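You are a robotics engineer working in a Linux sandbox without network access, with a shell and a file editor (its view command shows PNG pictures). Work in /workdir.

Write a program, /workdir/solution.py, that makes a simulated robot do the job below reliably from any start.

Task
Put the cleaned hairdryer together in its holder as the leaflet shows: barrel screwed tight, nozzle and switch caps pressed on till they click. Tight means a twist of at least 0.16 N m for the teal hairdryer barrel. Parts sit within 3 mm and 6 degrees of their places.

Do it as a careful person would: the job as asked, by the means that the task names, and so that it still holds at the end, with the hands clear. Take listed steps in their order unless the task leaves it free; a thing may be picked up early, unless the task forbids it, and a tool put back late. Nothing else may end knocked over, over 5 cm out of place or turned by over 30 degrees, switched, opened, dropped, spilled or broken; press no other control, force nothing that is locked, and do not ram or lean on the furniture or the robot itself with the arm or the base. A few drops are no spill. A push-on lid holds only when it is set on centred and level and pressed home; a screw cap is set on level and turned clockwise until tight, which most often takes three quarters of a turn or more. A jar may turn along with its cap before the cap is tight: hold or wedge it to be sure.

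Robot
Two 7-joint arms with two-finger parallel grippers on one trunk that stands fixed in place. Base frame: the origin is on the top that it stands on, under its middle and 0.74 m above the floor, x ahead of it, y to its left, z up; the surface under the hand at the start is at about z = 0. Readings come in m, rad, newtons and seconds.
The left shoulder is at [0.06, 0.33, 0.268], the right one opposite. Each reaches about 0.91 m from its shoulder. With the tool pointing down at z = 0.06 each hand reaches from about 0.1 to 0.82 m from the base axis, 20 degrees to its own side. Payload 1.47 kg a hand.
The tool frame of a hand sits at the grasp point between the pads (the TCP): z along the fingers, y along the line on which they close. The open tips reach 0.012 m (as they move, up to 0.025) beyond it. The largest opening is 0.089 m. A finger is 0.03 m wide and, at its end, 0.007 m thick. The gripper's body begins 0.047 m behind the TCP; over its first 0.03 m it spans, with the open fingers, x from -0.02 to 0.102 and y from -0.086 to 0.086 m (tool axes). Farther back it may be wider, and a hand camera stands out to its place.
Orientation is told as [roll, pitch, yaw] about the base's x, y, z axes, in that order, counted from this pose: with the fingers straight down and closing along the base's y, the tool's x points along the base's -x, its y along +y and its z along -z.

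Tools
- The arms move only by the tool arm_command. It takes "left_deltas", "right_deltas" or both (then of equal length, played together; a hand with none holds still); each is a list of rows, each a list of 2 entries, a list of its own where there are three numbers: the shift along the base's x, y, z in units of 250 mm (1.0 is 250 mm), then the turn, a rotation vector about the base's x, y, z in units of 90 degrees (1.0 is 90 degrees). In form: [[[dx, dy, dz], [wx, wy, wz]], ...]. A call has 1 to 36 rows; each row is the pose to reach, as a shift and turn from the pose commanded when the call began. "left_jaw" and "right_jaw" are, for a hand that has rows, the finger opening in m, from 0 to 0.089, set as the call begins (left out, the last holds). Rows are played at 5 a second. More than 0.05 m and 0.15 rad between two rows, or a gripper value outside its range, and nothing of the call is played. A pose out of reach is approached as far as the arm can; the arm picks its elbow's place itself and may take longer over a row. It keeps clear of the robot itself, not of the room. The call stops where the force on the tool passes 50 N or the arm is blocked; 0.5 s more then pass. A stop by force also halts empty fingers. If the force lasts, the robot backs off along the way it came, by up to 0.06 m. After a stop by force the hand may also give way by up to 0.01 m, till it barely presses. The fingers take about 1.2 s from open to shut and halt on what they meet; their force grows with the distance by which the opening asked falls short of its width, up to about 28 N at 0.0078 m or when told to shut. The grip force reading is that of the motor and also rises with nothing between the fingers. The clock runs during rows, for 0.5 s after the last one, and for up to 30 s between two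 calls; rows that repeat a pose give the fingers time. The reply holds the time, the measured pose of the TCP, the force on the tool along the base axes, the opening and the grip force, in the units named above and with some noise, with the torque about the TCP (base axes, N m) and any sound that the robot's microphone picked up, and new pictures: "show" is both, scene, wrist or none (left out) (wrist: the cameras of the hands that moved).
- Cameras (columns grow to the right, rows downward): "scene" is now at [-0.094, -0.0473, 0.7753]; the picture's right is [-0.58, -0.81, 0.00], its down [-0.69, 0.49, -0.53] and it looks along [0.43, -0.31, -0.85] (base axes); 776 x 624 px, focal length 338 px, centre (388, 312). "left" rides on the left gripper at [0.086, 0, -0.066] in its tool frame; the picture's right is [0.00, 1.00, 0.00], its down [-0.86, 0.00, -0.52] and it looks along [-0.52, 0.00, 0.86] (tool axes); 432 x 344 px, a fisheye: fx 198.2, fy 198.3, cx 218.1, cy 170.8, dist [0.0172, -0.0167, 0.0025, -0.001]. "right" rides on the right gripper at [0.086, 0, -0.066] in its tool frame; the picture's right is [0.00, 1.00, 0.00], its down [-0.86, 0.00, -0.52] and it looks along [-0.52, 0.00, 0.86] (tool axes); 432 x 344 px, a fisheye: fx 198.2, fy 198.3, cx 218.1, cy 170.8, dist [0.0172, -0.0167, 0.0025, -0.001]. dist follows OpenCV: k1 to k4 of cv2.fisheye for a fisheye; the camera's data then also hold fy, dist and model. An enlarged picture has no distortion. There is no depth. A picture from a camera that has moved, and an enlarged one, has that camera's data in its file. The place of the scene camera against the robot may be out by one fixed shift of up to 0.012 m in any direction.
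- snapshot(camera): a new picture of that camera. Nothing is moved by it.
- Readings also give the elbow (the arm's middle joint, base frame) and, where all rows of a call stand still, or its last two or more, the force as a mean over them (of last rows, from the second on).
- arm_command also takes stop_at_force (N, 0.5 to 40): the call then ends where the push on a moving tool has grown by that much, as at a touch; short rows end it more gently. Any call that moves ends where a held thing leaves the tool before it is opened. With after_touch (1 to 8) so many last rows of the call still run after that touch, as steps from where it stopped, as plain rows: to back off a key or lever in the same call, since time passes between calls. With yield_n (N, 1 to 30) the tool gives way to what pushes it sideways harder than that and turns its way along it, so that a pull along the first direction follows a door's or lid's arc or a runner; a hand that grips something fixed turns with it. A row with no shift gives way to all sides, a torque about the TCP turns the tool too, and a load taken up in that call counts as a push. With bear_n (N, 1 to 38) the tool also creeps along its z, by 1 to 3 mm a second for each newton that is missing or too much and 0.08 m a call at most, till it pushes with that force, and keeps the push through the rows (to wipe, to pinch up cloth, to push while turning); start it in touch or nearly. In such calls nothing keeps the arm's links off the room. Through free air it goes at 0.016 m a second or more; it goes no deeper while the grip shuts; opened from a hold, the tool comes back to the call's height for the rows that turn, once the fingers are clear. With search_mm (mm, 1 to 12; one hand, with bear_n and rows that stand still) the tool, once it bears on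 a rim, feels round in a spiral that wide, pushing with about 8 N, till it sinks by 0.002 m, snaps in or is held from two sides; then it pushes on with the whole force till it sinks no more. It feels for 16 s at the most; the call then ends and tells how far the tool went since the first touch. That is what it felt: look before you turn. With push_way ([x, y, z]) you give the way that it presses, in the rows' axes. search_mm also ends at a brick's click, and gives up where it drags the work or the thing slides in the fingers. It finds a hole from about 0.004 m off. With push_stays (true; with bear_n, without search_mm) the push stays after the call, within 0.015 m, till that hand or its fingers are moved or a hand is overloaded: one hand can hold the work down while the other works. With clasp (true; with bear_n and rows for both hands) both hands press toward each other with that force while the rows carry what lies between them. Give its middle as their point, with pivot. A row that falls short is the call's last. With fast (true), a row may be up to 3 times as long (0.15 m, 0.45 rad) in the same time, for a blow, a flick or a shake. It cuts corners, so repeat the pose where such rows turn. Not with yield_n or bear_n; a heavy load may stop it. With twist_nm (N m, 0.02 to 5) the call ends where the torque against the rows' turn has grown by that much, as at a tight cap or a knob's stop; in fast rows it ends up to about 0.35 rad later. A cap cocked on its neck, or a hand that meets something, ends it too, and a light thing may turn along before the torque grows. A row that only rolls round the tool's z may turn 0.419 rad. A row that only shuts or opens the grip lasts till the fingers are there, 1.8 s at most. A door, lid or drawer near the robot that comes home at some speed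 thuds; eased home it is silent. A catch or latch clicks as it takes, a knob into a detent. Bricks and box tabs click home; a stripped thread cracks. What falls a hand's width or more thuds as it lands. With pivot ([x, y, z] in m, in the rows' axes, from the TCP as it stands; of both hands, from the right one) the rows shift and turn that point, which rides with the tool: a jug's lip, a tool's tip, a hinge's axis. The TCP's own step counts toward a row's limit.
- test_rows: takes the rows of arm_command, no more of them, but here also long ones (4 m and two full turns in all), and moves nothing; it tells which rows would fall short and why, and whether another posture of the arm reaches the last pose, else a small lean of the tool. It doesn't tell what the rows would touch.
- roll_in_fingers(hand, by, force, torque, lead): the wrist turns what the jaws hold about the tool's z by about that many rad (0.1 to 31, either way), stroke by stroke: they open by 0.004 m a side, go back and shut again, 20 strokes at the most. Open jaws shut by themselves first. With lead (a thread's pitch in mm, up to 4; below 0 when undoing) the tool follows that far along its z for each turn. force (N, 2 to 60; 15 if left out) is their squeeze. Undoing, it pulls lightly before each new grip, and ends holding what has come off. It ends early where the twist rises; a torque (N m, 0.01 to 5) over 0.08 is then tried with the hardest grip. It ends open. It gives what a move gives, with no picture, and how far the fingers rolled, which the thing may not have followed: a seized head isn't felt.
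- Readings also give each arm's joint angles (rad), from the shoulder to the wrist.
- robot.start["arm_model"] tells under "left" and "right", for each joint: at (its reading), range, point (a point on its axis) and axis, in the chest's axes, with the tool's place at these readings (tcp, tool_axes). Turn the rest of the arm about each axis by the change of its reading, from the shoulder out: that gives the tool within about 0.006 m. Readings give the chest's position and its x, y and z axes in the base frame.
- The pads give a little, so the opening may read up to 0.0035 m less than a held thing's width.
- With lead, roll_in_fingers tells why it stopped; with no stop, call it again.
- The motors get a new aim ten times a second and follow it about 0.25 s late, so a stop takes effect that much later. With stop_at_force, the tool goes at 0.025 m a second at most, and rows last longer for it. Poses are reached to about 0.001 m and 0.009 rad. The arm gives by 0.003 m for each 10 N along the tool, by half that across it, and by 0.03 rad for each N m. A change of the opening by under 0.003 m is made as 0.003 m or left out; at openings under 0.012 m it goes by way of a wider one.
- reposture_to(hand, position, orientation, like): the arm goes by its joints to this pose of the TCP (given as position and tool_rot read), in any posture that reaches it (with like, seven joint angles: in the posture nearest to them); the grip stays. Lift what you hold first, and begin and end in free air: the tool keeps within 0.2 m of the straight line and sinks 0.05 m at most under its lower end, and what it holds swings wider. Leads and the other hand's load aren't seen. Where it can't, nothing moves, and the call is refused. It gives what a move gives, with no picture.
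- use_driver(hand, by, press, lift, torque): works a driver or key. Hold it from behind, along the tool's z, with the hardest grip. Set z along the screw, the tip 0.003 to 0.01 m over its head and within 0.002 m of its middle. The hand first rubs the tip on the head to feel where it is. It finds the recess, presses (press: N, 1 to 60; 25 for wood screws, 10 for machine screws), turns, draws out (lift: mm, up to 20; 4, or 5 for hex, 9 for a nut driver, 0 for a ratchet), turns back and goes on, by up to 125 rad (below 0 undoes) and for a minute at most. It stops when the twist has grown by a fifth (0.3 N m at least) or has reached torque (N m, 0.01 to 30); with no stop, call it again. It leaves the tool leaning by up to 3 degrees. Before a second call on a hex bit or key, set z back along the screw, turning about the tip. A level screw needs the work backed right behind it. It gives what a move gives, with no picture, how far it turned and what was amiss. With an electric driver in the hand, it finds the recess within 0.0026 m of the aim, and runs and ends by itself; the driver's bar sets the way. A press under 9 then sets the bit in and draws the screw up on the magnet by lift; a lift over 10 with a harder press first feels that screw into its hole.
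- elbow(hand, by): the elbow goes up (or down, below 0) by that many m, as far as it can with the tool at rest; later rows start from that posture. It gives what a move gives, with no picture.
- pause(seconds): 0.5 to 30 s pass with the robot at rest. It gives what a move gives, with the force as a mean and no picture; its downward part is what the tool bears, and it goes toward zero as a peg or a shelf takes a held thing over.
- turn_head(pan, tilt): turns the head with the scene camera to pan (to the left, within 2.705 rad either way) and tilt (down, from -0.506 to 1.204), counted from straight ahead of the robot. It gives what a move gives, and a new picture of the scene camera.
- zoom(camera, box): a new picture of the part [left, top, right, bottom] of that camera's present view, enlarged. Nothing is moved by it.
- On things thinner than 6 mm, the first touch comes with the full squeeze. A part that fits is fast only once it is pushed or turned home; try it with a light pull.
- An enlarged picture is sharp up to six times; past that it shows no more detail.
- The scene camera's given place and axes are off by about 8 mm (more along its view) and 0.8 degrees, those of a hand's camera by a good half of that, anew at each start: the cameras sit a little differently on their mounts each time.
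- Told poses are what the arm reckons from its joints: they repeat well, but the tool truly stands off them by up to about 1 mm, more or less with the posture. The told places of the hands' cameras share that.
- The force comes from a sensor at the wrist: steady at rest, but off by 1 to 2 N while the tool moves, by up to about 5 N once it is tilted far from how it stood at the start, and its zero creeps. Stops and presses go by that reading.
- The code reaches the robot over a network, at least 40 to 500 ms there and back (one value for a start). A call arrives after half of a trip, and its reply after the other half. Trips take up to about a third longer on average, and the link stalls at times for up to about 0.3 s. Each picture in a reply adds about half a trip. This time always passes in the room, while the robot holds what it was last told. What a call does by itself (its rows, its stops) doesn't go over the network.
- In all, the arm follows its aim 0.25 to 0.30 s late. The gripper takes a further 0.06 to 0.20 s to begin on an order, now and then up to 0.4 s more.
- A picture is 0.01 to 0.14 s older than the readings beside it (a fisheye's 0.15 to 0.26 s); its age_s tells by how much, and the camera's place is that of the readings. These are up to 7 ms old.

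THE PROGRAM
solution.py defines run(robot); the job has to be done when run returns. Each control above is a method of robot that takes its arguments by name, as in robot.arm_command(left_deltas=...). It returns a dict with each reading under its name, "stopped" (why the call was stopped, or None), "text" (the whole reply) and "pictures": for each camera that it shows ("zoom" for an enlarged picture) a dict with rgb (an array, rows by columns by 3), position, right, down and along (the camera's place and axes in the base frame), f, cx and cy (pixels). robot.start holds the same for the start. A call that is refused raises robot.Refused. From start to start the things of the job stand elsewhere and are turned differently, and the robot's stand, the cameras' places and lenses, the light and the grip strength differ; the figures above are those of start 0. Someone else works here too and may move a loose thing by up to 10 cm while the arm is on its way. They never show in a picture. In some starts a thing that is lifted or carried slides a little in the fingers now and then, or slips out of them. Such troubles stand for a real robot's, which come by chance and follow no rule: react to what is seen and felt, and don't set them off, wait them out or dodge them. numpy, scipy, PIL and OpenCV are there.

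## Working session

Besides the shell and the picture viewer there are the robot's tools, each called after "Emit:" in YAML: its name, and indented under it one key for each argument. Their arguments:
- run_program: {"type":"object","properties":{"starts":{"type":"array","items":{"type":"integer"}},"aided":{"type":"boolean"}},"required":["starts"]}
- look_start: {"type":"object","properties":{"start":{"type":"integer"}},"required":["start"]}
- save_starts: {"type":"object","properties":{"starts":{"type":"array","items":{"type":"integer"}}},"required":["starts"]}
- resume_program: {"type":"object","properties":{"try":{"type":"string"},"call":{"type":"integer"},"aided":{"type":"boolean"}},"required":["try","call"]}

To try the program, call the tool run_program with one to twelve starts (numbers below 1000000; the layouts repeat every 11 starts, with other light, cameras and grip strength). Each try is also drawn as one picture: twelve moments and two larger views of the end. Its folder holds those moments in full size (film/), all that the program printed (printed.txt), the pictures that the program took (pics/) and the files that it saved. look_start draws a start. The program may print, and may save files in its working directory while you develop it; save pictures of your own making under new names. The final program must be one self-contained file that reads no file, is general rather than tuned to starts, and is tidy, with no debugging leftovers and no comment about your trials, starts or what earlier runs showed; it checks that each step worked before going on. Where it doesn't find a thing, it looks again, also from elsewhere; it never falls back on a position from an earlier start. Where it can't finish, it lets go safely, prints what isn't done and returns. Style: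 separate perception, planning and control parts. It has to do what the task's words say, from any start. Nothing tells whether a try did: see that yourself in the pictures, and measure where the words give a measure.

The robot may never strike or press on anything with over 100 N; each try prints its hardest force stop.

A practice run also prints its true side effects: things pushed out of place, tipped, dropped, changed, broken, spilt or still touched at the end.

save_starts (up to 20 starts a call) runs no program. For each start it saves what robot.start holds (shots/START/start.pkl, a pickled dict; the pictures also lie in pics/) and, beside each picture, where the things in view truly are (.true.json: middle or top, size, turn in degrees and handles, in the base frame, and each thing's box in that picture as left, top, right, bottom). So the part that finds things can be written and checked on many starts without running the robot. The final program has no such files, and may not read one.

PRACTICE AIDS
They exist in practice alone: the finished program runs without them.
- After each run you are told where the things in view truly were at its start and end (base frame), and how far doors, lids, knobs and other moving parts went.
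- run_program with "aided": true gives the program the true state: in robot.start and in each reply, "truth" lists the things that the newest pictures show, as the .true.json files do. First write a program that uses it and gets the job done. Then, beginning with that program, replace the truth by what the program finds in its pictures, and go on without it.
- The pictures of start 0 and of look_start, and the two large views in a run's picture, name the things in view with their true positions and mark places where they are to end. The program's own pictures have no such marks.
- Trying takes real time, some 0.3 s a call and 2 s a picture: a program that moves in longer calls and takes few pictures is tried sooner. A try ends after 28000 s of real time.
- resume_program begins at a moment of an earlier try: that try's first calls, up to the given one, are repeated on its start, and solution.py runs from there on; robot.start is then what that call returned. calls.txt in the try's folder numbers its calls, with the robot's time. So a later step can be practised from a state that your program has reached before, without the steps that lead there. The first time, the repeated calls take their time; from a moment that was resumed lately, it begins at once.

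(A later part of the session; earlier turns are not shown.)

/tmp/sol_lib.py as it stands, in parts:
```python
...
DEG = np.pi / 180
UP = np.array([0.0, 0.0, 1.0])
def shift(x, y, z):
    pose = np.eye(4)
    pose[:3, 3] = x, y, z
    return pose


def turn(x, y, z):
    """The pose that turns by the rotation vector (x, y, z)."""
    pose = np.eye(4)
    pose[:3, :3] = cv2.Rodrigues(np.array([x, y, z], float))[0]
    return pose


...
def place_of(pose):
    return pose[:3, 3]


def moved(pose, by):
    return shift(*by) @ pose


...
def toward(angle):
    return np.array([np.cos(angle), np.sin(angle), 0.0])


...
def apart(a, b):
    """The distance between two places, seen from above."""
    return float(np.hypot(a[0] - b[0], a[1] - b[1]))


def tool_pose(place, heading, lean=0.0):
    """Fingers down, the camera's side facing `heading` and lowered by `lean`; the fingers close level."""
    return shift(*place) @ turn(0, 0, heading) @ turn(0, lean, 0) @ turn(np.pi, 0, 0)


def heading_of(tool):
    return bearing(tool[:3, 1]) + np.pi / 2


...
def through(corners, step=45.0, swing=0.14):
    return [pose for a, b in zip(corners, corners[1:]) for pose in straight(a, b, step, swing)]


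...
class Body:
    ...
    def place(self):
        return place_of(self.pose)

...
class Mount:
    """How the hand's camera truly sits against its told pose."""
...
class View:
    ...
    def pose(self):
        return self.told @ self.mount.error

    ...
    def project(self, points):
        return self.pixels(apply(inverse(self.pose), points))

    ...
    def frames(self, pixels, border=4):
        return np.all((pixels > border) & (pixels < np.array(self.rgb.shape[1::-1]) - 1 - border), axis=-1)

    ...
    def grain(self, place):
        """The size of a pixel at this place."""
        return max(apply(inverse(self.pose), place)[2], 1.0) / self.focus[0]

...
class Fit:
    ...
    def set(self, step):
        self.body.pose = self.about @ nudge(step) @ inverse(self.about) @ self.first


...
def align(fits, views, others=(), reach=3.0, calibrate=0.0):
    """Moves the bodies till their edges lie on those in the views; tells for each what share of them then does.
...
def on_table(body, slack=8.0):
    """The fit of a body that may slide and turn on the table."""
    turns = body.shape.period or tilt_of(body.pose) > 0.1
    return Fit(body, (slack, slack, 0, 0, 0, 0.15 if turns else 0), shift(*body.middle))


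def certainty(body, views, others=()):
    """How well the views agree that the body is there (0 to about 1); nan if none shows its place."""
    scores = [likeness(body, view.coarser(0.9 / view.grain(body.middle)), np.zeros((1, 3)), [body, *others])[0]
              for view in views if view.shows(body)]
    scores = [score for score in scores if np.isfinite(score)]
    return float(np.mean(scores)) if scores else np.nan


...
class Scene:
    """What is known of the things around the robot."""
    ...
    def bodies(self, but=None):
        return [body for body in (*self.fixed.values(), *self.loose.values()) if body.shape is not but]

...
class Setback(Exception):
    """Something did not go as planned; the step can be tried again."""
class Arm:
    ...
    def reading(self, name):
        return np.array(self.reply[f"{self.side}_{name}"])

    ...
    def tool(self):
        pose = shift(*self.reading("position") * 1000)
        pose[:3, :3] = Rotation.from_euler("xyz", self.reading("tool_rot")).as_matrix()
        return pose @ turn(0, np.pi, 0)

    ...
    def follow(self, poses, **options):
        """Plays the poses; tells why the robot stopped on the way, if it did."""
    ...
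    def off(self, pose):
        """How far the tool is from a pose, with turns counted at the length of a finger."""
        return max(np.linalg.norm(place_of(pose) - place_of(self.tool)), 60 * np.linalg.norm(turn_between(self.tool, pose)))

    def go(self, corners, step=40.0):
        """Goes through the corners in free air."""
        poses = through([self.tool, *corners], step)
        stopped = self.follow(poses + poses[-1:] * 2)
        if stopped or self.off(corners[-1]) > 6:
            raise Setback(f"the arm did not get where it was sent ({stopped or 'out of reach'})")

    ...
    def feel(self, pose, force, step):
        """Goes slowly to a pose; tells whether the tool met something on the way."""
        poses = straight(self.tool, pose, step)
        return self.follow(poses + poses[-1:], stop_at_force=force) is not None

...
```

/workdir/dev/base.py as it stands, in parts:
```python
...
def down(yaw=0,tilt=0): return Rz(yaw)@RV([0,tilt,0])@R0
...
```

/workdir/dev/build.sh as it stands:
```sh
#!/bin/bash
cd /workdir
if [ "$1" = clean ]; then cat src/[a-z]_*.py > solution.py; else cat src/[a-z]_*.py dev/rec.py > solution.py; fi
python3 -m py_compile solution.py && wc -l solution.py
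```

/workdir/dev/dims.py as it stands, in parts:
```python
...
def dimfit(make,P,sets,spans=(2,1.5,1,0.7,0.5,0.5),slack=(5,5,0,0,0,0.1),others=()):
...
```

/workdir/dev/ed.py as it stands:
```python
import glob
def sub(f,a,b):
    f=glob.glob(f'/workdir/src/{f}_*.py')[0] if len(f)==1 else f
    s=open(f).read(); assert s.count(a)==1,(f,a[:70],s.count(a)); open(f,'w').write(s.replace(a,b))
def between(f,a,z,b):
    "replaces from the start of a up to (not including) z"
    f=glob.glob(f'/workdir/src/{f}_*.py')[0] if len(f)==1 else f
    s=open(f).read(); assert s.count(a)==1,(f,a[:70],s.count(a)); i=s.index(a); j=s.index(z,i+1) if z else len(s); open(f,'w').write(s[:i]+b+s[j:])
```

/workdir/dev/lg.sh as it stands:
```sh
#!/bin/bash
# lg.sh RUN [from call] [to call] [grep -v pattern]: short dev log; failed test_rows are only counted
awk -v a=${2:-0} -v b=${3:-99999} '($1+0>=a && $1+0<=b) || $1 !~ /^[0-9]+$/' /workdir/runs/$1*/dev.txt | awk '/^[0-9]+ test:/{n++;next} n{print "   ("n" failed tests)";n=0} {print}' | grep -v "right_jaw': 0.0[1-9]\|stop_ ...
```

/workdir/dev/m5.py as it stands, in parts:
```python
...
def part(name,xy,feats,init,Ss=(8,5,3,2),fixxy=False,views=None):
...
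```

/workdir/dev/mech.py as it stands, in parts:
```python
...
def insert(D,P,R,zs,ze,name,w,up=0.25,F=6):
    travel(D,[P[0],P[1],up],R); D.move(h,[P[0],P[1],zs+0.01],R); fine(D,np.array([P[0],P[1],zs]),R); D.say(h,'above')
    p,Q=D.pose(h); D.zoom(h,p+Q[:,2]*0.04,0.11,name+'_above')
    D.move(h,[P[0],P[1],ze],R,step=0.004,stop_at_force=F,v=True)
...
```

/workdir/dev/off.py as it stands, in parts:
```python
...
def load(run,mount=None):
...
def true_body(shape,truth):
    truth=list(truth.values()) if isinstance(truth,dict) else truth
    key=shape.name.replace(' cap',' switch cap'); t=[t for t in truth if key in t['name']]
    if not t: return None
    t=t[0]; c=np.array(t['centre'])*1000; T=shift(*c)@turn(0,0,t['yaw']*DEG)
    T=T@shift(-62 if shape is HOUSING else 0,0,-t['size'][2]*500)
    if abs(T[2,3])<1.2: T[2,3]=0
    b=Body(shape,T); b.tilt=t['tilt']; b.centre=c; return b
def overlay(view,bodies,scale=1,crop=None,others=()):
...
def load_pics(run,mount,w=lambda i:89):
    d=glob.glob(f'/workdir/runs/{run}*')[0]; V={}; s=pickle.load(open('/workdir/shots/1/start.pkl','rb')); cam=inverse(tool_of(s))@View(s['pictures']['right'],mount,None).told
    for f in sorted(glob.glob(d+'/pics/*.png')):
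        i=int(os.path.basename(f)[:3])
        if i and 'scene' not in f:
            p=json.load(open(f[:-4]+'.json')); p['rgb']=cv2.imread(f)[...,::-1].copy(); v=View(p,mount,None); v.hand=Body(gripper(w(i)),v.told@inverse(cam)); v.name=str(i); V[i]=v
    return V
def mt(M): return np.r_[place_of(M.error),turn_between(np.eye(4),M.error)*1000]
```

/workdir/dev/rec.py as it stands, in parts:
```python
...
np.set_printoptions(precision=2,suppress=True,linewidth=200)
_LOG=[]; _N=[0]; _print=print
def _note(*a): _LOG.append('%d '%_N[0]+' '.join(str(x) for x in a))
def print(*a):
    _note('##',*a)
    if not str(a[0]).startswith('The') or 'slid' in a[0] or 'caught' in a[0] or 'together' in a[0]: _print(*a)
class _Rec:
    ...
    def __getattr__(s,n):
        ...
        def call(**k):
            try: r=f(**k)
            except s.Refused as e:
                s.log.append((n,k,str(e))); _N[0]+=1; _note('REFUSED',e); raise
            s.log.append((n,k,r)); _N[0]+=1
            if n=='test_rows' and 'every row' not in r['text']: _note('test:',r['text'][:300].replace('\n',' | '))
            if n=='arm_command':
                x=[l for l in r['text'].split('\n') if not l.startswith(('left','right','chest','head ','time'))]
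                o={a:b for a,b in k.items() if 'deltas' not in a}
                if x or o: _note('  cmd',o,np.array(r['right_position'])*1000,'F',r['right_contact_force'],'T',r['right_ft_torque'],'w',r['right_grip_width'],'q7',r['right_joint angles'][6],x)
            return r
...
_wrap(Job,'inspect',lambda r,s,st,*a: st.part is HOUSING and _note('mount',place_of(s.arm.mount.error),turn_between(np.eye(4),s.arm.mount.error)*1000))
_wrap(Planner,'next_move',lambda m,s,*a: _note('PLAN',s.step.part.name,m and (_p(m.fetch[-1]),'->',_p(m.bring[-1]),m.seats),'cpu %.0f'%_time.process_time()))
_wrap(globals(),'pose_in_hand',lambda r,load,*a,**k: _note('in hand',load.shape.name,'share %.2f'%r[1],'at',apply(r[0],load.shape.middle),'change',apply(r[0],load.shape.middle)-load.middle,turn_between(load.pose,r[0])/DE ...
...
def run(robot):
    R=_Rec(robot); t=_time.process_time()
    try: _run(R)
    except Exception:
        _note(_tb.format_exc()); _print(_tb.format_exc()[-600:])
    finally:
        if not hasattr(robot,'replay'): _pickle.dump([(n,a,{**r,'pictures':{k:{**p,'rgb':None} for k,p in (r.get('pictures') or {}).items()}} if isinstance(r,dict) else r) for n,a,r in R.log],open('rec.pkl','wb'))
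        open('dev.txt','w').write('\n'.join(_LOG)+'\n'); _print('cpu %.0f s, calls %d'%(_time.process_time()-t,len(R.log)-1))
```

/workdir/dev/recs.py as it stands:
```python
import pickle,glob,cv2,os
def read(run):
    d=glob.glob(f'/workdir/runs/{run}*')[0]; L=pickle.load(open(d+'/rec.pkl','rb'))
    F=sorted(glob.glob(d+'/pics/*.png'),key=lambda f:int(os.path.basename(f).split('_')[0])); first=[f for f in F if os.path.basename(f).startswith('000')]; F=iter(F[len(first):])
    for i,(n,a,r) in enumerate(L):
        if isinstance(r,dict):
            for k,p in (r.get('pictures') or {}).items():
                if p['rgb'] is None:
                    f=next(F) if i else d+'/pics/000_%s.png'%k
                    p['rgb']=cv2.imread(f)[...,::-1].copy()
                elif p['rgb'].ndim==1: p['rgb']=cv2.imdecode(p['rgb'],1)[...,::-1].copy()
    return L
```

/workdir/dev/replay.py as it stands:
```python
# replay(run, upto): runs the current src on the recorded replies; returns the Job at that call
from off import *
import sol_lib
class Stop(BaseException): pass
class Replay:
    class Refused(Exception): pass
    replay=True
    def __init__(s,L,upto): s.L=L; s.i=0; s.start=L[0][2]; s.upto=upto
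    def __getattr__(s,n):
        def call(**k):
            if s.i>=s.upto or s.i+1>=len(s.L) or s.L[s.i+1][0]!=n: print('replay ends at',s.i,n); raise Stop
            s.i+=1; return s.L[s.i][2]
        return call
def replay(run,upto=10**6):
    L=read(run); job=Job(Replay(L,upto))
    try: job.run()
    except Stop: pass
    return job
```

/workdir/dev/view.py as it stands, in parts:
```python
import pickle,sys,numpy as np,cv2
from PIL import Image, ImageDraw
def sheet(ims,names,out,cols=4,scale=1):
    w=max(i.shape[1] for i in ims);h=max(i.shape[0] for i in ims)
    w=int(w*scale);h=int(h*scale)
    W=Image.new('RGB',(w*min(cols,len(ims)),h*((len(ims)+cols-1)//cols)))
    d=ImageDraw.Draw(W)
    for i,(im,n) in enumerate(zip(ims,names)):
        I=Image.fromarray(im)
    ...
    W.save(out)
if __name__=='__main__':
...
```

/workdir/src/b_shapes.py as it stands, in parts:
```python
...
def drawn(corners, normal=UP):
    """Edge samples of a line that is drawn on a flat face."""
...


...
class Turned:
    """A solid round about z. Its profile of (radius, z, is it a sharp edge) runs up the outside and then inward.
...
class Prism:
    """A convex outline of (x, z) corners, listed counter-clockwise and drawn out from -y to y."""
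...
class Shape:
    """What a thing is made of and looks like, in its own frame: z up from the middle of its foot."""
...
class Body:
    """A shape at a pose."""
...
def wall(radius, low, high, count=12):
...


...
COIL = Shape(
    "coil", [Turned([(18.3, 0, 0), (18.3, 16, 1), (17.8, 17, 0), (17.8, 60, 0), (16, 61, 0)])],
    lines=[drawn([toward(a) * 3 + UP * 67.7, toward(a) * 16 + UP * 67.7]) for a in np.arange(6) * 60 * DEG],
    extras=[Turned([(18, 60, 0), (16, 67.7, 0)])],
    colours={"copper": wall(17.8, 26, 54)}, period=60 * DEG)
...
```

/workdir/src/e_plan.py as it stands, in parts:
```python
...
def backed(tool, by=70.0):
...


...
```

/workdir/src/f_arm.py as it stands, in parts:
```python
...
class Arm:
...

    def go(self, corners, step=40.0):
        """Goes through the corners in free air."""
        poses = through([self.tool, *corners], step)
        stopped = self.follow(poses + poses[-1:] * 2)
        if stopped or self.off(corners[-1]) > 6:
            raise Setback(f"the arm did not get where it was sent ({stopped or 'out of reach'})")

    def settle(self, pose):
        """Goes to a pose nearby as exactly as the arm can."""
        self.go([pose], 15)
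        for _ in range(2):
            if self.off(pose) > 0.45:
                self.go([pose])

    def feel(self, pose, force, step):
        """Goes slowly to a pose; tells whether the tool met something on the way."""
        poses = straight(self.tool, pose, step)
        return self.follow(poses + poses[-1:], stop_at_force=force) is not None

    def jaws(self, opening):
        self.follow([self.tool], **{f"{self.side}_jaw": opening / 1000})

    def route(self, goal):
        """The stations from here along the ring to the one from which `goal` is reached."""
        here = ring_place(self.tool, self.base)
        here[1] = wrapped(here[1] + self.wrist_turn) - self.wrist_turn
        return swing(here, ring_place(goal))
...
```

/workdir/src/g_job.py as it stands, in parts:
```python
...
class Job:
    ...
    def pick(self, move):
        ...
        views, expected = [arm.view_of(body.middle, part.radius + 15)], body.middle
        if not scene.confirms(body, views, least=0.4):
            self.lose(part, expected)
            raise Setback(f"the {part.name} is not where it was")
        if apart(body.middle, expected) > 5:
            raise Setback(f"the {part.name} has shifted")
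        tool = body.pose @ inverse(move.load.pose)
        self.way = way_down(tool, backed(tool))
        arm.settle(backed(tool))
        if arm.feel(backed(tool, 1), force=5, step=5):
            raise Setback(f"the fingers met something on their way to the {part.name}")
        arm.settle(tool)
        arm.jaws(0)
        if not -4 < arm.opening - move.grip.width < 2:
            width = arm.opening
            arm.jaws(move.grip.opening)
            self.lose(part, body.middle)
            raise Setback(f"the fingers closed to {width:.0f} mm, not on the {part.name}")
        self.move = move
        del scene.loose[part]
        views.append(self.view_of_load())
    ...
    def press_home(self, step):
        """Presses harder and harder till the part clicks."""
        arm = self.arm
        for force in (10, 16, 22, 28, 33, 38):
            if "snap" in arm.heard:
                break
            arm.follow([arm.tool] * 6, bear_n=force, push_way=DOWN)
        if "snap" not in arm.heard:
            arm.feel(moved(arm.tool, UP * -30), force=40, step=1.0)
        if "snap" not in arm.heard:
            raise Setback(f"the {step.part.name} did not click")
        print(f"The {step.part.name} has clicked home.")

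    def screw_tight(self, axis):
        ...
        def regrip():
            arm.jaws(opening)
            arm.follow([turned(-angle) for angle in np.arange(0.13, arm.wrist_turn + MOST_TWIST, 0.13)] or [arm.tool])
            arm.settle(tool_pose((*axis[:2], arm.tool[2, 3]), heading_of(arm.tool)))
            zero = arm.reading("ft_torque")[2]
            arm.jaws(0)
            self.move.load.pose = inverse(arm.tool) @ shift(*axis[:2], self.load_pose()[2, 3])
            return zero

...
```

```bash
cd /workdir && python3 - <<'E'
import sys; sys.path.insert(0,'dev')
from ed import *
sub('dev/rec.py',"if not hasattr(robot,'replay'): _pickle","if type(robot).__name__!='Replay': _pickle")
sub('dev/rec.py',"'cpu %.0f'%_time.process_time()))","np.array(_Q[0])))")
sub('dev/rec.py',"_LOG=[];","_Q=[0]; _LOG=[];")
sub('dev/rec.py',"            if n=='test_rows' and","            if 'right_joint angles' in r: _Q[0]=r['right_joint angles']\n            if n=='test_rows' and")
between('f','    def go(self','    def feel(','''    def go(self, corners, step=40.0):
        """Goes through the corners in free air."""
        for way in (corners, corners[-1:]):
            poses = through([self.tool, *way], step)
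            stopped = self.follow(poses + poses[-1:] * 2)
            if stopped:
                raise Setback(f"the arm was {stopped}")
            if self.off(corners[-1]) < 4:
                return
        raise Setback("the arm did not get where it was sent")

    def settle(self, pose):
        """Comes down on a pose nearby in short steps, each of which takes out what the last one missed by."""
        for height in (8, 4, 0):
            self.go([moved(pose, UP * height)], 15)
        if self.off(pose) > 0.6:
            self.go([pose])

    def ease(self):
        """Draws back till the tool no longer presses down."""
        for _ in range(3):
            push = self.reading("contact_force")[2]
            if push > 4:
                self.follow([moved(self.tool, UP * 0.25 * push)] * 2)

''')
sub('g','''        if "snap" not in arm.heard:
            raise Setback(f"the {step.part.name} did not click")''','''        arm.ease()
        if "snap" not in arm.heard:
            raise Setback(f"the {step.part.name} did not click")''')
sub('g','''        arm.settle(backed(tool))
        if arm.feel(backed(tool, 1), force=5, step=5):
            raise Setback(f"the fingers met something on their way to the {part.name}")
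        arm.settle(tool)
''','''        arm.go([backed(tool)])
        if arm.feel(backed(tool, 5), force=5, step=5) or arm.feel(tool, force=5, step=2.5):
            raise Setback(f"the fingers met something on their way to the {part.name}")
''')
sub('g',"arm.settle(tool_pose((*axis[:2], arm.tool[2, 3]), heading_of(arm.tool)))","arm.go([tool_pose((*axis[:2], arm.tool[2, 3]), heading_of(arm.tool))])")
E
dev/build.sh
```

```text
1641 solution.py
```

Emit:
run_program:
  starts: [23]
  aided: true

```text
start 23: the program ran to its end; ended at 1006 s after 658 calls; force stops 0; side effects: none; picture: runs/022_start23/film.png
truly, at the start (base frame, m): teal hairdryer housing middle [0.184, -0.118, 0.027], turned 84.0 degrees; white lint filter middle [0.183, 0.034, 0.011], turned 46.0 degrees; hairdryer fan motor middle [0.09, 0.05, 0.033], turned -105.0 degrees; copper heater coil middle [0.428, 0.091, 0.034], turned -71.0 degrees; beige mica sleeve middle [0.442, -0.237, 0.046], turned -10.0 degrees; steel front grille middle [0.442, -0.04, 0.008], turned 113.0 degrees; teal hairdryer barrel middle [0.36, -0.339, 0.028], turned 168.0 degrees; black hairdryer nozzle middle [0.242, -0.401, 0.031], turned -59.0 degrees; red switch cap middle [0.274, 0.1, 0.007], turned -94.0 degrees; blue switch cap middle [0.321, 0.15, 0.007], turned 134.0 degrees; leaflet middle [0.586, -0.097, 0.133], turned -90.0 degrees; empty tissue box middle [0.71, -0.1, 0.441], turned 94.0 degrees; pink gift box lid flap middle [0.315, 0.223, 0.002], turned to 0.0 degrees (shut 90.0, open 0.0); pink gift box left lid wing middle [0.421, 0.321, 0.002], turned to 0.0 degrees (shut 90.0, open 0.0); pink gift box lid middle [0.315, 0.324, 0.002], turned to 0.0 degrees (shut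 90.0, open 0.0)
truly, at the end (base frame, m): teal hairdryer housing middle [0.336, -0.151, 0.039], turned -90.0 degrees; white lint filter middle [0.337, -0.091, 0.026], turned 16.0 degrees; copper heater coil middle [0.338, -0.09, 0.106], turned -64.0 degrees; beige mica sleeve middle [0.337, -0.091, 0.095], turned 34.0 degrees; steel front grille middle [0.336, -0.09, 0.162], turned -5.0 degrees; teal hairdryer barrel middle [0.336, -0.09, 0.109], turned 21.0 degrees; black hairdryer nozzle middle [0.336, -0.091, 0.178], turned -89.0 degrees; red switch cap middle [0.336, -0.152, 0.05], turned -139.0 degrees; blue switch cap middle [0.336, -0.188, 0.05], turned -121.0 degrees; pink gift box right side middle [0.199, 0.542, 0.002], turned to 0.0 degrees (shut 90.0, open 0.0); pink gift box right front ear middle [0.199, 0.654, 0.002], turned to -0.0 degrees (shut 90.0, open 0.0); pink gift box right back ear middle [0.199, 0.431, 0.002], turned to 0.0 degrees (shut 90.0, open 0.0); pink gift box middle [0.315, 0.542, 0.002], turned -180.0 degrees; pink gift box front wall middle [0.315, 0.653, 0.002], turned to -0.0 degrees (shut 90.0, open 0.0); pink gift box back wall middle [0.315, 0.43, 0.002], turned to -0.0 degrees (shut 90.0, open 0.0); pink gift box right lid wing middle [0.209, 0.321, 0.002], turned to 0.0 degrees (shut 90.0, open 0.0)
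truly, parts that move: pink gift box lid flap turns from 90 (shut) to 0 (open) degrees: 0 at the start, 0 to 0 on the way, 0 at the end; pink gift box left lid wing turns from 90 (shut) to 0 (open) degrees: 0 at the start, 0 to 0 on the way, 0 at the end; pink gift box lid turns from 90 (shut) to 0 (open) degrees: 0 at the start, 0 to 0 on the way, 0 at the end; pink gift box right back ear turns from 90 (shut) to 0 (open) degrees: 0 at the start, 0 to 0 on the way, 0 at the end; pink gift box front wall turns from 90 (shut) to 0 (open) degrees: -0 at the start, -0 to -0 on the way, -0 at the end; pink gift box back wall turns from 90 (shut) to 0 (open) degrees: -0 at the start, -0 to -0 on the way, -0 at the end; pink gift box right lid wing turns from 90 (shut) to 0 (open) degrees: 0 at the start, 0 to 0 on the way, 0 at the end; pink gift box left side turns from 90 (shut) to 0 (open) degrees: 0 at the start, 0 to 0 on the way, 0 at the end
The barrel has slid by 1.2 mm in the fingers.
The hairdryer is put together.
cpu 62 s, calls 658
```

View /workdir/runs/022_start23/film.png

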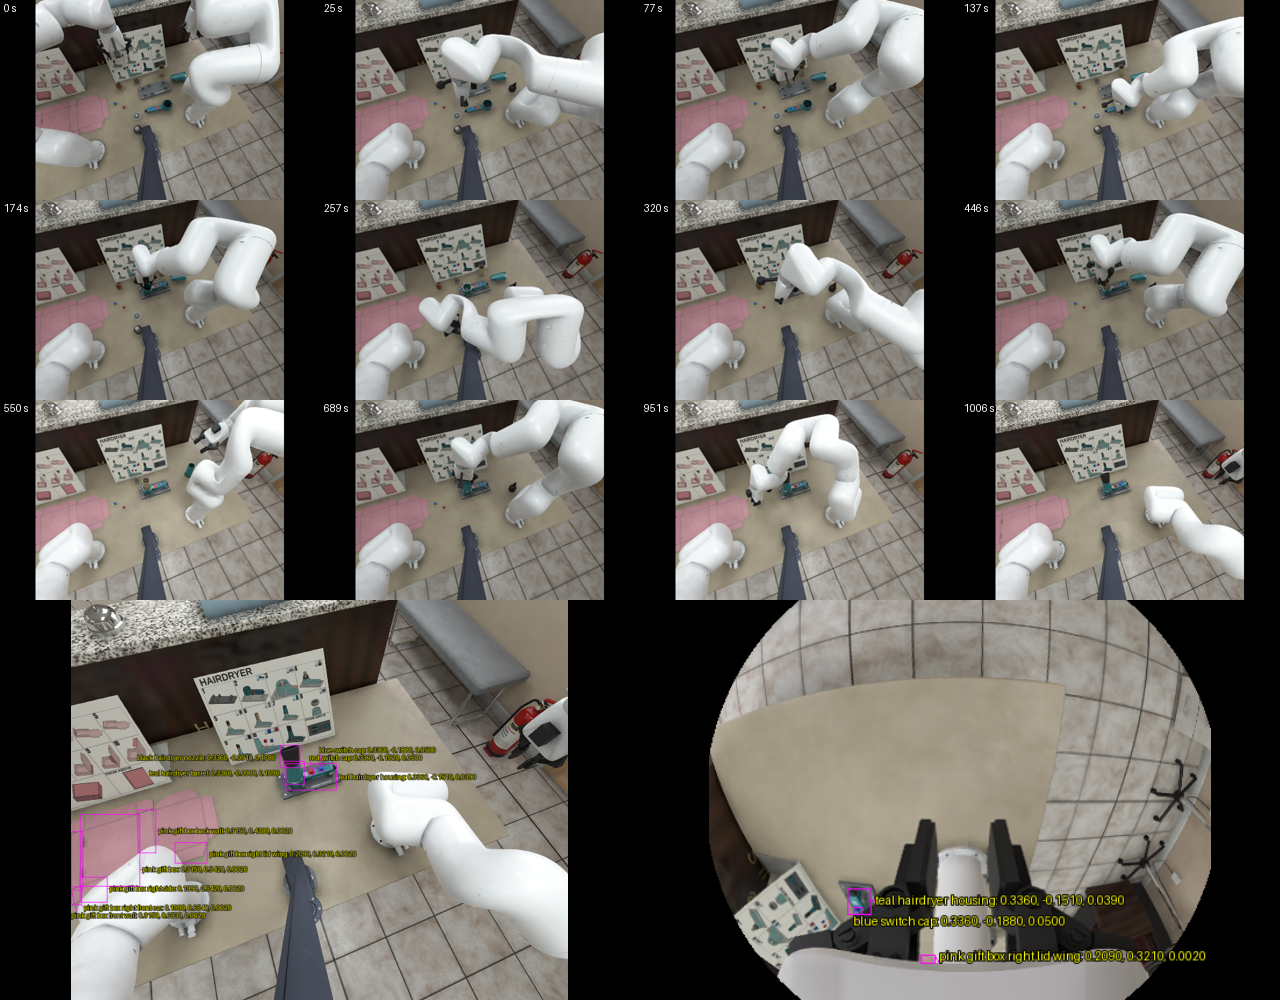

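```bash
cd /workdir && ls runs/022*; cp -r src /workdir/src_022; dev/lg.sh 022 0 999 "in hand\|confirms\|right_jaw\|mount"
```

```text
calls.txt
dev.txt
film
film.png
pics
printed.txt
rec.pkl
solution.py
49 NOT FOUND coil
52 PLAN housing ([183. -123. 30.] h84 l-0 tw25 -> [336. -145. 42.] h-90 l0 tw-124 True) [0.12 -0.44 0.51 2.29 0.22 1.25 -0.2]
71 cmd {stop_at_force: 6} [335.9 -144.2 42.5] F [-0.1 0.2 0.1] T [-0.05 -0.04 -0.02] w 0.032 q7 1.473 [row 13 : TOUCH; 
82 ## The housing sits 0.9 mm and 0.2 degrees off its place. 0.7886465138981094 [0.45 -0.69 -0.03] [0.33 -0.68 0.]
85 PLAN filter ([183. 35. 35.] h75 l-0 tw7 -> [336. -91. 51.] h45 l-0 tw4 True) [-0.36 -0.64 0.86 2.27 0.49 1.35 -0.45]
104 cmd {stop_at_force: 6} [336.2 -90. 51.6] F [0.4 -0.2 0.6] T [0.0 0.08 0.01] w 0.0128 q7 -0.351 [row 24 : TOUCH; 
111 ## The filter sits 1.1 mm and 0.5 degrees off its place. 0.7276206296565157 [0.3 -0.51 0.88] [0.51 -0.93 0.]
114 PLAN motor ([93. 53. 74.] h45 l15 tw-23 -> [338. -88. 94.] h45 l15 tw4 True) [-0.36 -0.64 0.86 2.26 0.48 1.35 -0.44]
134 cmd {stop_at_force: 6} [337.9 -88.1 94.7] F [0.3 -0.3 1.0] T [-0.04 0.02 0.01] w 0.0268 q7 0.11 [row 23 : TOUCH; 
141 ## The motor sits 1.5 mm and 0.2 degrees off its place. 0.7050205922532308 [1. 0.4 1.2] [0.76 0.19 0.]
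 (1 failed tests)
183 PLAN coil ([429. 92. 60.] h41 l-0 tw-7 -> [337. -90. 132.] h45 l-0 tw4 True) [-1.49 -0.84 -0.07 2.73 -0.08 0.87 0.06]
202 cmd {stop_at_force: 6} [338. -90.3 132.6] F [0.0 0.1 0.6] T [0.0 0.07 0.0] w 0.0364 q7 -0.431 [row 11 : TOUCH; 
209 ## The coil sits 1.3 mm and 0.3 degrees off its place. 0.6531702252056119 [1.01 -0.21 0.28] [1.04 -0.3 0.]
212 PLAN sleeve ([443. -237. 80.] h0 l-0 tw-14 -> [338. -91. 130.] h45 l-0 tw4 True) [-0.27 -0.58 0.8 2.27 0.42 1.31 -0.37]
232 cmd {stop_at_force: 6} [337.1 -91.3 136.] F [0.2 0.2 -0.3] T [-0.02 0.03 0.01] w 0.0412 q7 -0.419 []
233 cmd {stop_at_force: 6} [337.4 -90.9 130.4] F [0.2 0.3 1.1] T [-0.06 0.08 0.0] w 0.0412 q7 -0.421 [row 5 : TOUCH; 
240 ## The sleeve sits 0.6 mm and 0.1 degrees off its place. 0.8030973604417868 [-0.37 -0.39 0.24] [-0.48 -0.44 0.]
243 PLAN barrel ([363. -328. 36.] h258 l-35 tw-125 -> [372. -446. 63.] h-90 l61 tw-43 False) [-0.26 -0.56 0.79 2.27 0.4 1.32 -0.37]
258 ## The barrel has slid by 1.2 mm in the fingers.
262 cmd {stop_at_force: 4} [372.3 -446.2 63.] F [0.6 0.2 0.3] T [-0.08 -0.02 0.08] w 0.0533 q7 0.431 [row 8 : TOUCH; 
 (154 failed tests)
441 PLAN barrel ([373. -438. 85.] h-15 l-0 tw4 -> [372. -437. 85.] h-15 l-0 tw4 False) [-1.13 0.06 0.29 2.07 0.64 1.86 0.65]
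461 cmd {stop_at_force: 4} [372.6 -437.4 85.8] F [-0.3 0.6 0.8] T [-0.05 0.02 0.01] w 0.0517 q7 -0.199 [row 8 : TOUCH; 
467 PLAN barrel ([373. -437. 85.] h-15 l-0 tw4 -> [336. -91. 141.] h180 l0 tw139 True) [-0.77 -0.54 0.35 2.39 0.2 1.28 -0.26]
487 cmd {stop_at_force: 6} [336.1 -90.1 146.7] F [-0.3 0.5 0.3] T [-0.05 -0.03 -0.02] w 0.052 q7 -2.546 [row 35 : TOUCH; 
488 cmd {bear_n: 4 twist_nm: 0.1} [336.2 -90.5 145.2] F [-1.3 -0.1 3.3] T [-0.02 0.01 0.04] w 0.052 q7 2.314 []
494 cmd {bear_n: 4 twist_nm: 0.1} [336.3 -90.4 143.1] F [-0.6 -0.3 3.5] T [-0.04 0.04 0.04] w 0.052 q7 2.416 []
500 cmd {bear_n: 4 twist_nm: 0.1} [336.2 -90.2 140.6] F [2.0 -0.6 3.4] T [0.02 0.04 0.04] w 0.0517 q7 2.377 []
517 ## The barrel is tight at 0.27 N m.
524 ## The barrel sits 0.7 mm and 0.3 degrees off its place. 0.7994113554773123 [-0.47 0.71 0.47] [-0.06 0.07 0.]
527 PLAN grille ([443. -39. 31.] h165 l-0 tw128 -> [336. -90. 186.] h45 l-0 tw4 True) [0.21 -0.42 0.43 2.29 0.18 1.24 -0.17]
546 cmd {stop_at_force: 6} [335.6 -89.9 185.8] F [0.3 -0.1 0.5] T [-0.01 0.08 0.01] w 0.0432 q7 -0.216 [row 7 : TOUCH; 
553 ## The grille sits 0.6 mm and 0.4 degrees off its place. 0.9532677711735309 [0.2 0.55 0.15] [0.12 0.42 0.]
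556 PLAN nozzle ([243. -401. 31.] h-15 l-0 tw7 -> [336. -90. 176.] h-45 l0 tw-86 True) [0.25 -0.41 0.4 2.29 0.16 1.24 -0.15]
575 cmd {stop_at_force: 6} [336.1 -90.9 184.9] F [0.1 0.0 -1.5] T [0.03 0.07 0.0] w 0.0517 q7 1.525 [row 10 : TOUCH; 
576 cmd {bear_n: 10} [336.9 -90.1 182.6] F [-1.8 -2.1 8.2] T [-0.07 0.13 -0.01] w 0.0517 q7 1.525 []
577 cmd {bear_n: 16} [337.6 -89.9 182.2] F [-3.5 -2.7 15.6] T [-0.13 0.21 -0.02] w 0.0517 q7 1.524 []
578 cmd {bear_n: 22} [338. -89.5 177.8] F [-4.3 -3.9 18.1] T [-0.15 0.27 -0.01] w 0.0517 q7 1.524 [heard: snap]
581 ## The nozzle has clicked home.
588 ## The nozzle sits 0.4 mm and 0.5 degrees off its place. 0.6975651746782501 [0.29 0.14 0.32] [-0.24 -0.03 0.]
591 PLAN red cap ([278. 97. 31.] h-45 l25 tw-95 -> [336. -158. 74.] h-90 l25 tw-103 True) [1.02 -0.39 -0.27 2.29 -0.1 1.23 0.09]
610 cmd {stop_at_force: 6} [336.6 -158. 75.2] F [-0.1 0.3 0.6] T [-0.03 0.03 0.02] w 0.016 q7 1.34 [row 7 : TOUCH; 
611 cmd {bear_n: 10} [337. -157.9 75.1] F [-3.8 -1.4 9.6] T [0.06 0.19 0.07] w 0.016 q7 1.342 []
612 cmd {bear_n: 16} [336.9 -157.9 75.] F [-4.3 -1.2 14.8] T [0.04 0.21 0.07] w 0.016 q7 1.335 []
613 cmd {bear_n: 22} [336.5 -157.8 73.9] F [-10.5 -3.7 24.4] T [0.05 0.35 0.08] w 0.016 q7 1.33 [heard: snap]
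614 ## The red cap has clicked home.
621 ## The red cap sits 0.7 mm and 0.4 degrees off its place. 0.6877562801043192 [0.18 0.49 -0.49] [0.29 0.39 0.]
624 PLAN blue cap ([323. 146. 31.] h-75 l25 tw-127 -> [341. -186. 74.] h30 l25 tw2 True) [0.95 -0.54 -0.31 2.39 -0.16 1.27 0.16]
644 cmd {stop_at_force: 6} [341.4 -185.1 75.3] F [-0.5 0.2 1.4] T [0.04 0.08 -0.01] w 0.0157 q7 -0.066 [row 7 : TOUCH; 
645 cmd {bear_n: 10} [341.7 -185. 75.2] F [-2.5 0.6 9.3] T [-0.01 0.18 -0.01] w 0.0157 q7 -0.068 []
646 cmd {bear_n: 16} [341.8 -184.8 75.] F [-3.7 -0.1 15.0] T [-0.09 0.3 -0.02] w 0.0157 q7 -0.07 []
647 cmd {bear_n: 22} [341.2 -185. 74.1] F [-7.8 -0.5 21.9] T [-0.08 0.33 -0.03] w 0.0157 q7 -0.073 [heard: snap]
649 ## The blue cap has clicked home.
656 ## The blue cap sits 0.5 mm and 0.1 degrees off its place. 0.8302396024266879 [0.18 0.2 -0.43] [0.18 0.23 0.]
656 ## The hairdryer is put together.
```

```bash
cd /workdir && grep -h "coil" runs/022*/dev.txt | cut -c1-200 | head; cat > dev/t11.py <<'E'
from off import *
M=Mount(); M.error=shift(0.18,3.7,3.48)@turn(-7.76e-3,-1.67e-3,-2.64e-3)
L,V,truth=load('022',M)
B=true_body(COIL,L[0][2]['truth']); print(B.place)
ims=[];names=[]
for i,v in V.items():
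    if i<200 and v.frames(v.project(B.middle),10) and v.fisheye is None and (i<50 or i>183):
        b=Body(COIL,B.pose); s=align([on_table(b)],[v])[0]; print(i,'%.2f %.2f'%(s,certainty(b,[v])),b.place,v.grain(b.middle).round(2))
        k=3 if i<190 else 1
        ims+=[cv2.getRectSubPix(cv2.resize(v.rgb,None,fx=k,fy=k,interpolation=cv2.INTER_CUBIC),(330,330),tuple(map(float,v.project(b.middle)*k)))]; names+=[i]
        if i>189: ims+=[overlay(v,[b],1,330)]; names+=[i]
sheet(ims,names,'/workdir/pics/v.png',cols=4)
E
cd dev && python3 t11.py
```

```text
49 NOT FOUND coil
180 confirms coil [429.25  92.25  33.85] tilt 0 merit 1.32 c 0.52
183 PLAN coil ('[429.  92.  60.] h41 l-0 tw-7', '->', '[337. -90. 132.] h45 l-0 tw4', True) [-1.49 -0.84 -0.07  2.73 -0.08  0.87  0.06]
186 overview [('sleeve', nan), ('barrel', nan), ('grille', 0.61), ('red cap', nan), ('blue cap', 0.68), ('coil', 0.44)]
188 confirms coil [428.75  91.18  33.85] tilt 0 merit 1.33 c 0.55
193 in hand coil share 0.66 at [ 0.64  0.25 25.31] change [ 0.79  0.25 -1.74] [-0.02 -0.8   0.  ]
198 in hand coil share 0.77 at [ 0.88  0.32 25.28] change [ 0.24  0.07 -0.03] [-0.02 -0.13  0.  ]
209 ## The coil sits 1.3 mm and 0.3 degrees off its place. 0.6531702252056119 [ 1.01 -0.21  0.28] [ 1.04 -0.3   0.  ]
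[428.  91.   0.]
17 0.77 0.38 [425.71  90.66   0.  ] 0.95
20 0.84 0.45 [429.85  92.26   0.  ] 0.93
186 0.89 0.45 [427.24  90.77   0.  ] 0.98
188 0.76 0.53 [428.76  91.28   0.  ] 0.26
193 0.74 nan [428.35  90.98   0.  ] 0.26
```

View /workdir/pics/v.png

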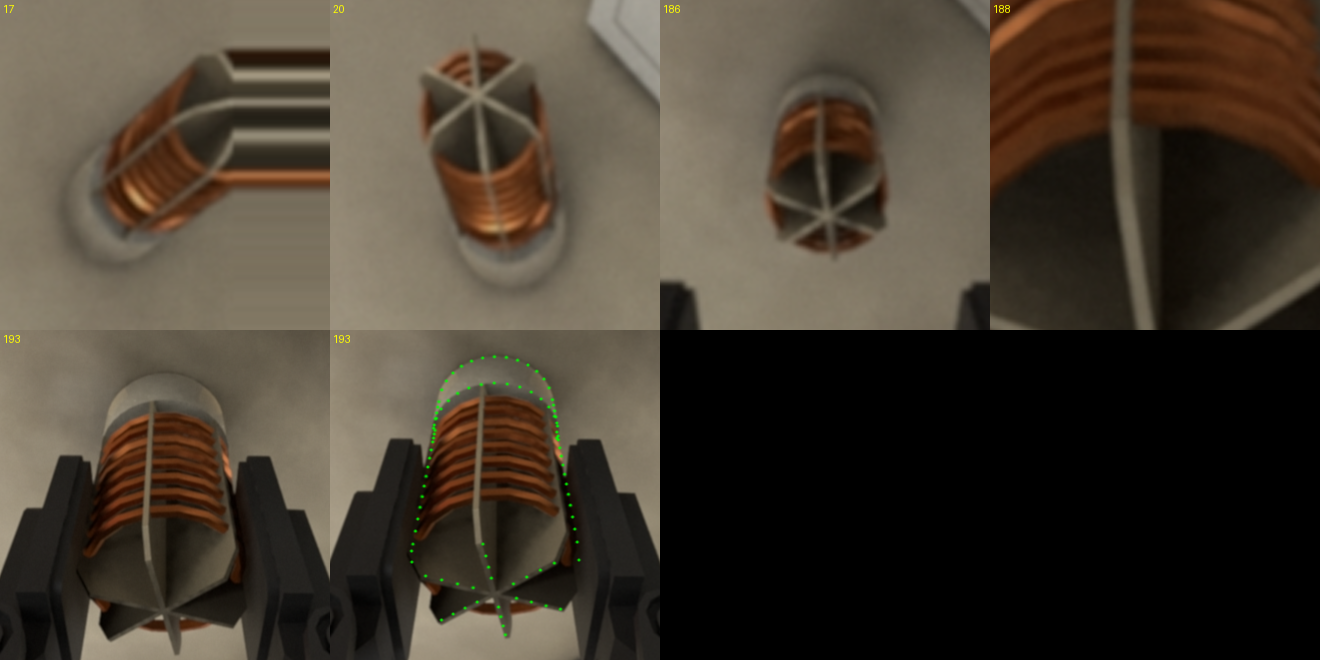

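```bash
cd /workdir && cat > dev/t11.py <<'E'
from dims import *
M=Mount(); M.error=shift(0.18,3.7,3.48)@turn(-7.76e-3,-1.67e-3,-2.64e-3)
L,V,truth=load('022',M)
B=true_body(COIL,L[0][2]['truth'])
vs=[V[i] for i in (17,20,186,188,193)]
align([on_table(B)],vs); print(B.place)
def make(R,h,rw,w0,w1,H,rf):
    return Shape('coil',[Turned([(R,0,0),(R,h,1),(rw,h,0),(rw,w0,1),(rw,w1,1),(rw-1.6,w1,0)])],
      lines=[drawn([toward(a)*3+UP*H,toward(a)*rf+UP*H]) for a in np.arange(6)*60*DEG],colours={'copper':wall(rw,26,52)},extras=[Turned([(18,60,0),(16,67.7,0)])],period=60*DEG)
sets=[[B.pose,vs]]
S=dimfit(make,dict(R=18.3,h=16,rw=17.3,w0=21,w1=56.5,H=67.7,rf=16),sets,slack=(3,3,0,0,0,0.1))
b=Body(S,sets[0][0]); print(b.place,[round(certainty(b,[v]),2) for v in vs])
sheet([overlay(V[20],[b],4,400),overlay(V[188],[b],1,400),overlay(V[193],[b],1,400)],range(3),'/workdir/pics/v.png',cols=4)
E
cd dev && python3 t11.py
```

```text
[428.63  91.22   0.  ]
coil R=18.02(0.1) h=17.74(0.5) rw=17.74(0.1) w0=24.06(0.4) w1=58.36(0.3) H=69.13(0.2) rf=16.00(2.0) share 0.79
[429.39  91.93   0.  ] [0.5, 0.43, 0.32, 0.45, nan]
```

View /workdir/pics/v.png

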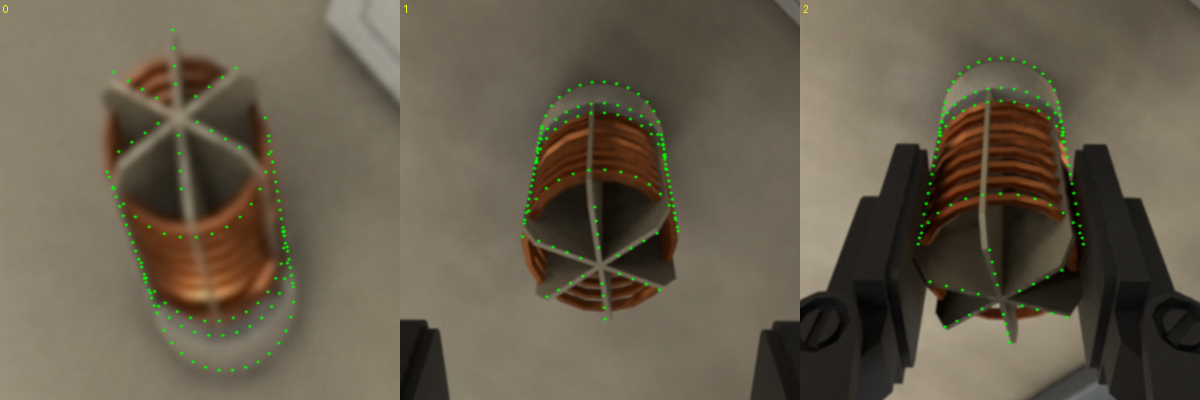

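```bash
cd /workdir && cat > dev/t11.py <<'E'
from dims import *
M=Mount(); M.error=shift(0.18,3.7,3.48)@turn(-7.76e-3,-1.67e-3,-2.64e-3)
L,V,truth=load('022',M)
B=true_body(COIL,L[0][2]['truth'])
vs=[V[i] for i in (17,20,186,188,193)]
align([on_table(B)],vs); print(B.place)
V1=load_pics('021',M,w=lambda i:89)
v2=[v for i,v in V1.items() if v.fisheye is None and 140<v.hand.pose[2,3]+15<150+15 and apart(v.hand.place,B.place)<10]; print(len(v2))
def make(R,h,rw,rf,zf,rt,H,t):
    return Shape('coil',[Turned([(R,0,0),(R,h,1),(15,h,0)]),Turned([(rw,23,0),(rw,56,0)])]+
      [Prism([(-rf,17),(rf,17),(rf,zf),(rt,H),(-rt,H),(-rf,zf)],t,turn(0,0,a*DEG)) for a in (0,60,120)],colours={'copper':wall(17.4,28,52)},period=60*DEG)
sets=[[B.pose,vs],[B.pose,v2]]
S=dimfit(make,dict(R=18.2,h=16,rw=17.4,rf=18.2,zf=62,rt=16,H=67.7,t=0.56),sets,slack=(3,3,0,0,0,0.1))
b=Body(S,sets[0][0]); print(b.place,place_of(sets[1][0]),[round(certainty(b,[v]),2) for v in vs])
for v in vs:
    c=Body(S,b.pose); print(align([on_table(c)],[v]),c.place)
sheet([overlay(V[20],[b],4,400),overlay(V[188],[b],1,400),overlay(V[193],[b],1,400)],range(3),'/workdir/pics/v.png',cols=4)
E
cd dev && python3 t11.py
```

```text
[428.63  91.22   0.  ]
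2
coil R=18.07(0.1) h=17.55(0.4) rw=17.81(0.1) rf=18.18(0.1) zf=61.83(0.4) rt=15.11(0.2) H=68.77(0.1) t=-0.00(0.0) share 0.75
[429.04  91.92   0.  ] [428.62  91.16   0.  ] [nan, 0.41, 0.37, 0.59, nan]
[0.84] [429.28  91.74   0.  ]
[0.81] [429.37  91.42   0.  ]
[0.83] [428.68  91.77   0.  ]
[0.69] [428.9   91.93   0.  ]
[0.6] [428.74  91.29   0.  ]
```

```bash
cd /workdir && python3 -c "
import json,glob
seen=set()
for f in glob.glob('shots/1/pics/*.true.json')+glob.glob('shots/2/pics/*.true.json'):
    d=json.load(open(f)); d=d if isinstance(d,list) else d.get('things',d)
    for t in d:
        if t['name'] not in seen and 'pink' not in t['name']: seen.add(t['name']); print(t)
" | cut -c1-220
```

```text
{'name': 'teal hairdryer housing', 'centre': [0.184, -0.118, 0.027], 'size': [0.188, 0.064, 0.054], 'yaw': 84.0, 'tilt': 0, 'foot_top_z': [0.0, 0.054], 'box': [365, 311, 445, 343]}
{'name': 'white lint filter', 'centre': [0.183, 0.034, 0.011], 'size': [0.051, 0.051, 0.021], 'yaw': 46.0, 'tilt': 0, 'foot_top_z': [0.0, 0.021], 'box': [332, 338, 353, 359]}
{'name': 'hairdryer fan motor', 'centre': [0.09, 0.05, 0.033], 'size': [0.051, 0.051, 0.065], 'yaw': -105.0, 'tilt': 0, 'foot_top_z': [0.0, 0.065], 'box': [330, 374, 353, 399]}
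{'name': 'copper heater coil', 'centre': [0.428, 0.091, 0.034], 'size': [0.037, 0.037, 0.068], 'yaw': -71.0, 'tilt': 0, 'foot_top_z': [0.0, 0.068], 'box': [292, 249, 312, 275]}
{'name': 'beige mica sleeve', 'centre': [0.442, -0.237, 0.046], 'size': [0.042, 0.042, 0.091], 'yaw': -10.0, 'tilt': 0, 'foot_top_z': [0.0, 0.091], 'box': [414, 212, 433, 247]}
{'name': 'steel front grille', 'centre': [0.442, -0.04, 0.008], 'size': [0.044, 0.044, 0.016], 'yaw': 113.0, 'tilt': 0, 'foot_top_z': [0.0, 0.016], 'box': [343, 245, 360, 260]}
{'name': 'teal hairdryer barrel', 'centre': [0.36, -0.339, 0.028], 'size': [0.066, 0.064, 0.105], 'yaw': 168.0, 'tilt': 96, 'foot_top_z': [-0.009, 0.065], 'box': [447, 237, 491, 263]}
{'name': 'black hairdryer nozzle', 'centre': [0.242, -0.401, 0.031], 'size': [0.057, 0.052, 0.062], 'yaw': -59.0, 'tilt': 0, 'foot_top_z': [0.0, 0.062]}
{'name': 'red switch cap', 'centre': [0.274, 0.1, 0.007], 'size': [0.016, 0.016, 0.014], 'yaw': -94.0, 'tilt': 0, 'foot_top_z': [0.0, 0.014], 'box': [305, 316, 313, 324]}
{'name': 'blue switch cap', 'centre': [0.321, 0.15, 0.007], 'size': [0.016, 0.016, 0.014], 'yaw': 134.0, 'tilt': 0, 'foot_top_z': [0.0, 0.014], 'box': [283, 304, 291, 312]}
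{'name': 'empty tissue box', 'centre': [0.71, -0.1, 0.441], 'size': [0.232, 0.118, 0.072], 'yaw': 94.0, 'tilt': 0, 'foot_top_z': [0.405, 0.477], 'box': [299, 0, 400, 40]}
{'name': 'leaflet', 'centre': [0.586, -0.097, 0.133], 'size': [0.42, 0.193, 0.265], 'yaw': -90.0, 'tilt': 0, 'foot_top_z': [0.0, 0.265], 'box': [254, 97, 440, 251]}
{'name': 'desk bell', 'centre': [0.7, 0.25, 0.428], 'size': [0.084, 0.084, 0.046], 'yaw': 90.0, 'tilt': 0, 'foot_top_z': [0.405, 0.451], 'box': [126, 15, 172, 61]}
{'name': 'snake plant', 'centre': [0.7, -0.47, 0.575], 'size': [0.149, 0.145, 0.34], 'yaw': 90.0, 'tilt': 0, 'foot_top_z': [0.405, 0.745], 'box': [484, 0, 518, 13]}
```

View /workdir/pics/v.png

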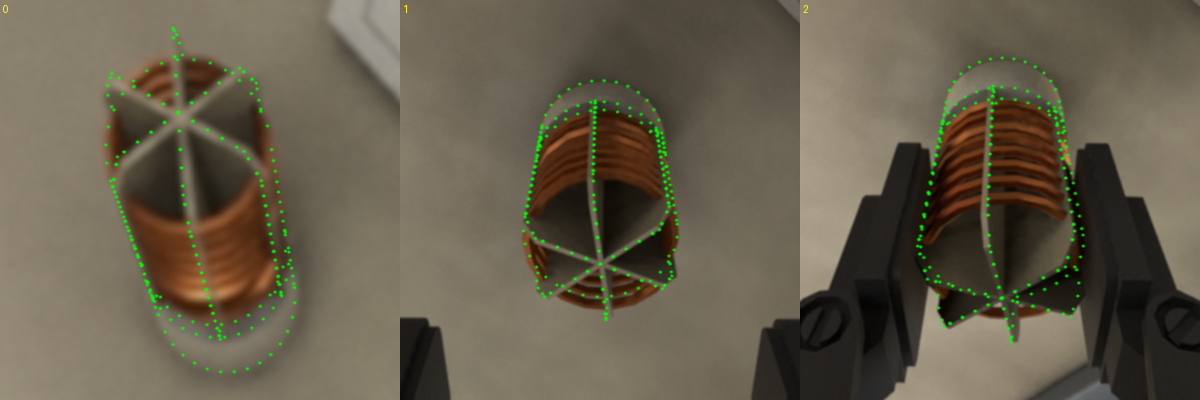

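```bash
cd /workdir && cat > dev/t12.py <<'E'
from replay import *
import sol_lib
f=Scene.confirms
def g(s,b,v,**k):
    others=s.bodies(but=b.shape); p=b.place.copy(); share=align([on_table(b)],v,others,reach=max(4.0,b.shape.radius/8))[0]; sure=certainty(b,v,others)
    if b.shape.name in sys.argv[2:] or len(sys.argv)==2 and share>.5 and sure>.25: print(b.shape.name,p,b.place,'%.2f %.2f'%(share,sure))
    return share+sure if share>.6 and sure>.3 else 0
Scene.confirms=g
job=replay(sys.argv[1],49); print(mt(job.arm.mount))
E
cd dev && python3 t12.py 022 coil; python3 - <<'E'
from ed import *
between('b','COIL = Shape(','SLEEVE = Shape(','''COIL = Shape(
    "coil",
    [Turned([(18.2, 0, 0), (18.2, 16.5, 1), (15, 16.5, 0)]), Turned([(17.7, 23, 0), (17.7, 56, 0)])]
    + [Prism([(-18.2, 17), (18.2, 17), (18.2, 62), (15.5, 68), (-15.5, 68), (-18.2, 62)], 0.6, turn(0, 0, a * DEG))
       for a in (0, 60, 120)],
    colours={"copper": wall(17.7, 28, 52)}, period=60 * DEG)

''')
E
python3 t12.py 022 coil
```

```text
coil [425.11  91.24   0.  ] [426.2   90.76   0.  ] 0.58 0.39
replay ends at 49 arm_command
[ 0.04  4.12  3.21 -6.85 -1.88 -3.14]
coil [426.6  93.3   0. ] [429.36  91.98   0.  ] 0.82 0.38
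replay ends at 49 arm_command
[ 0.05  4.11  3.22 -6.85 -1.95 -3.2 ]
```

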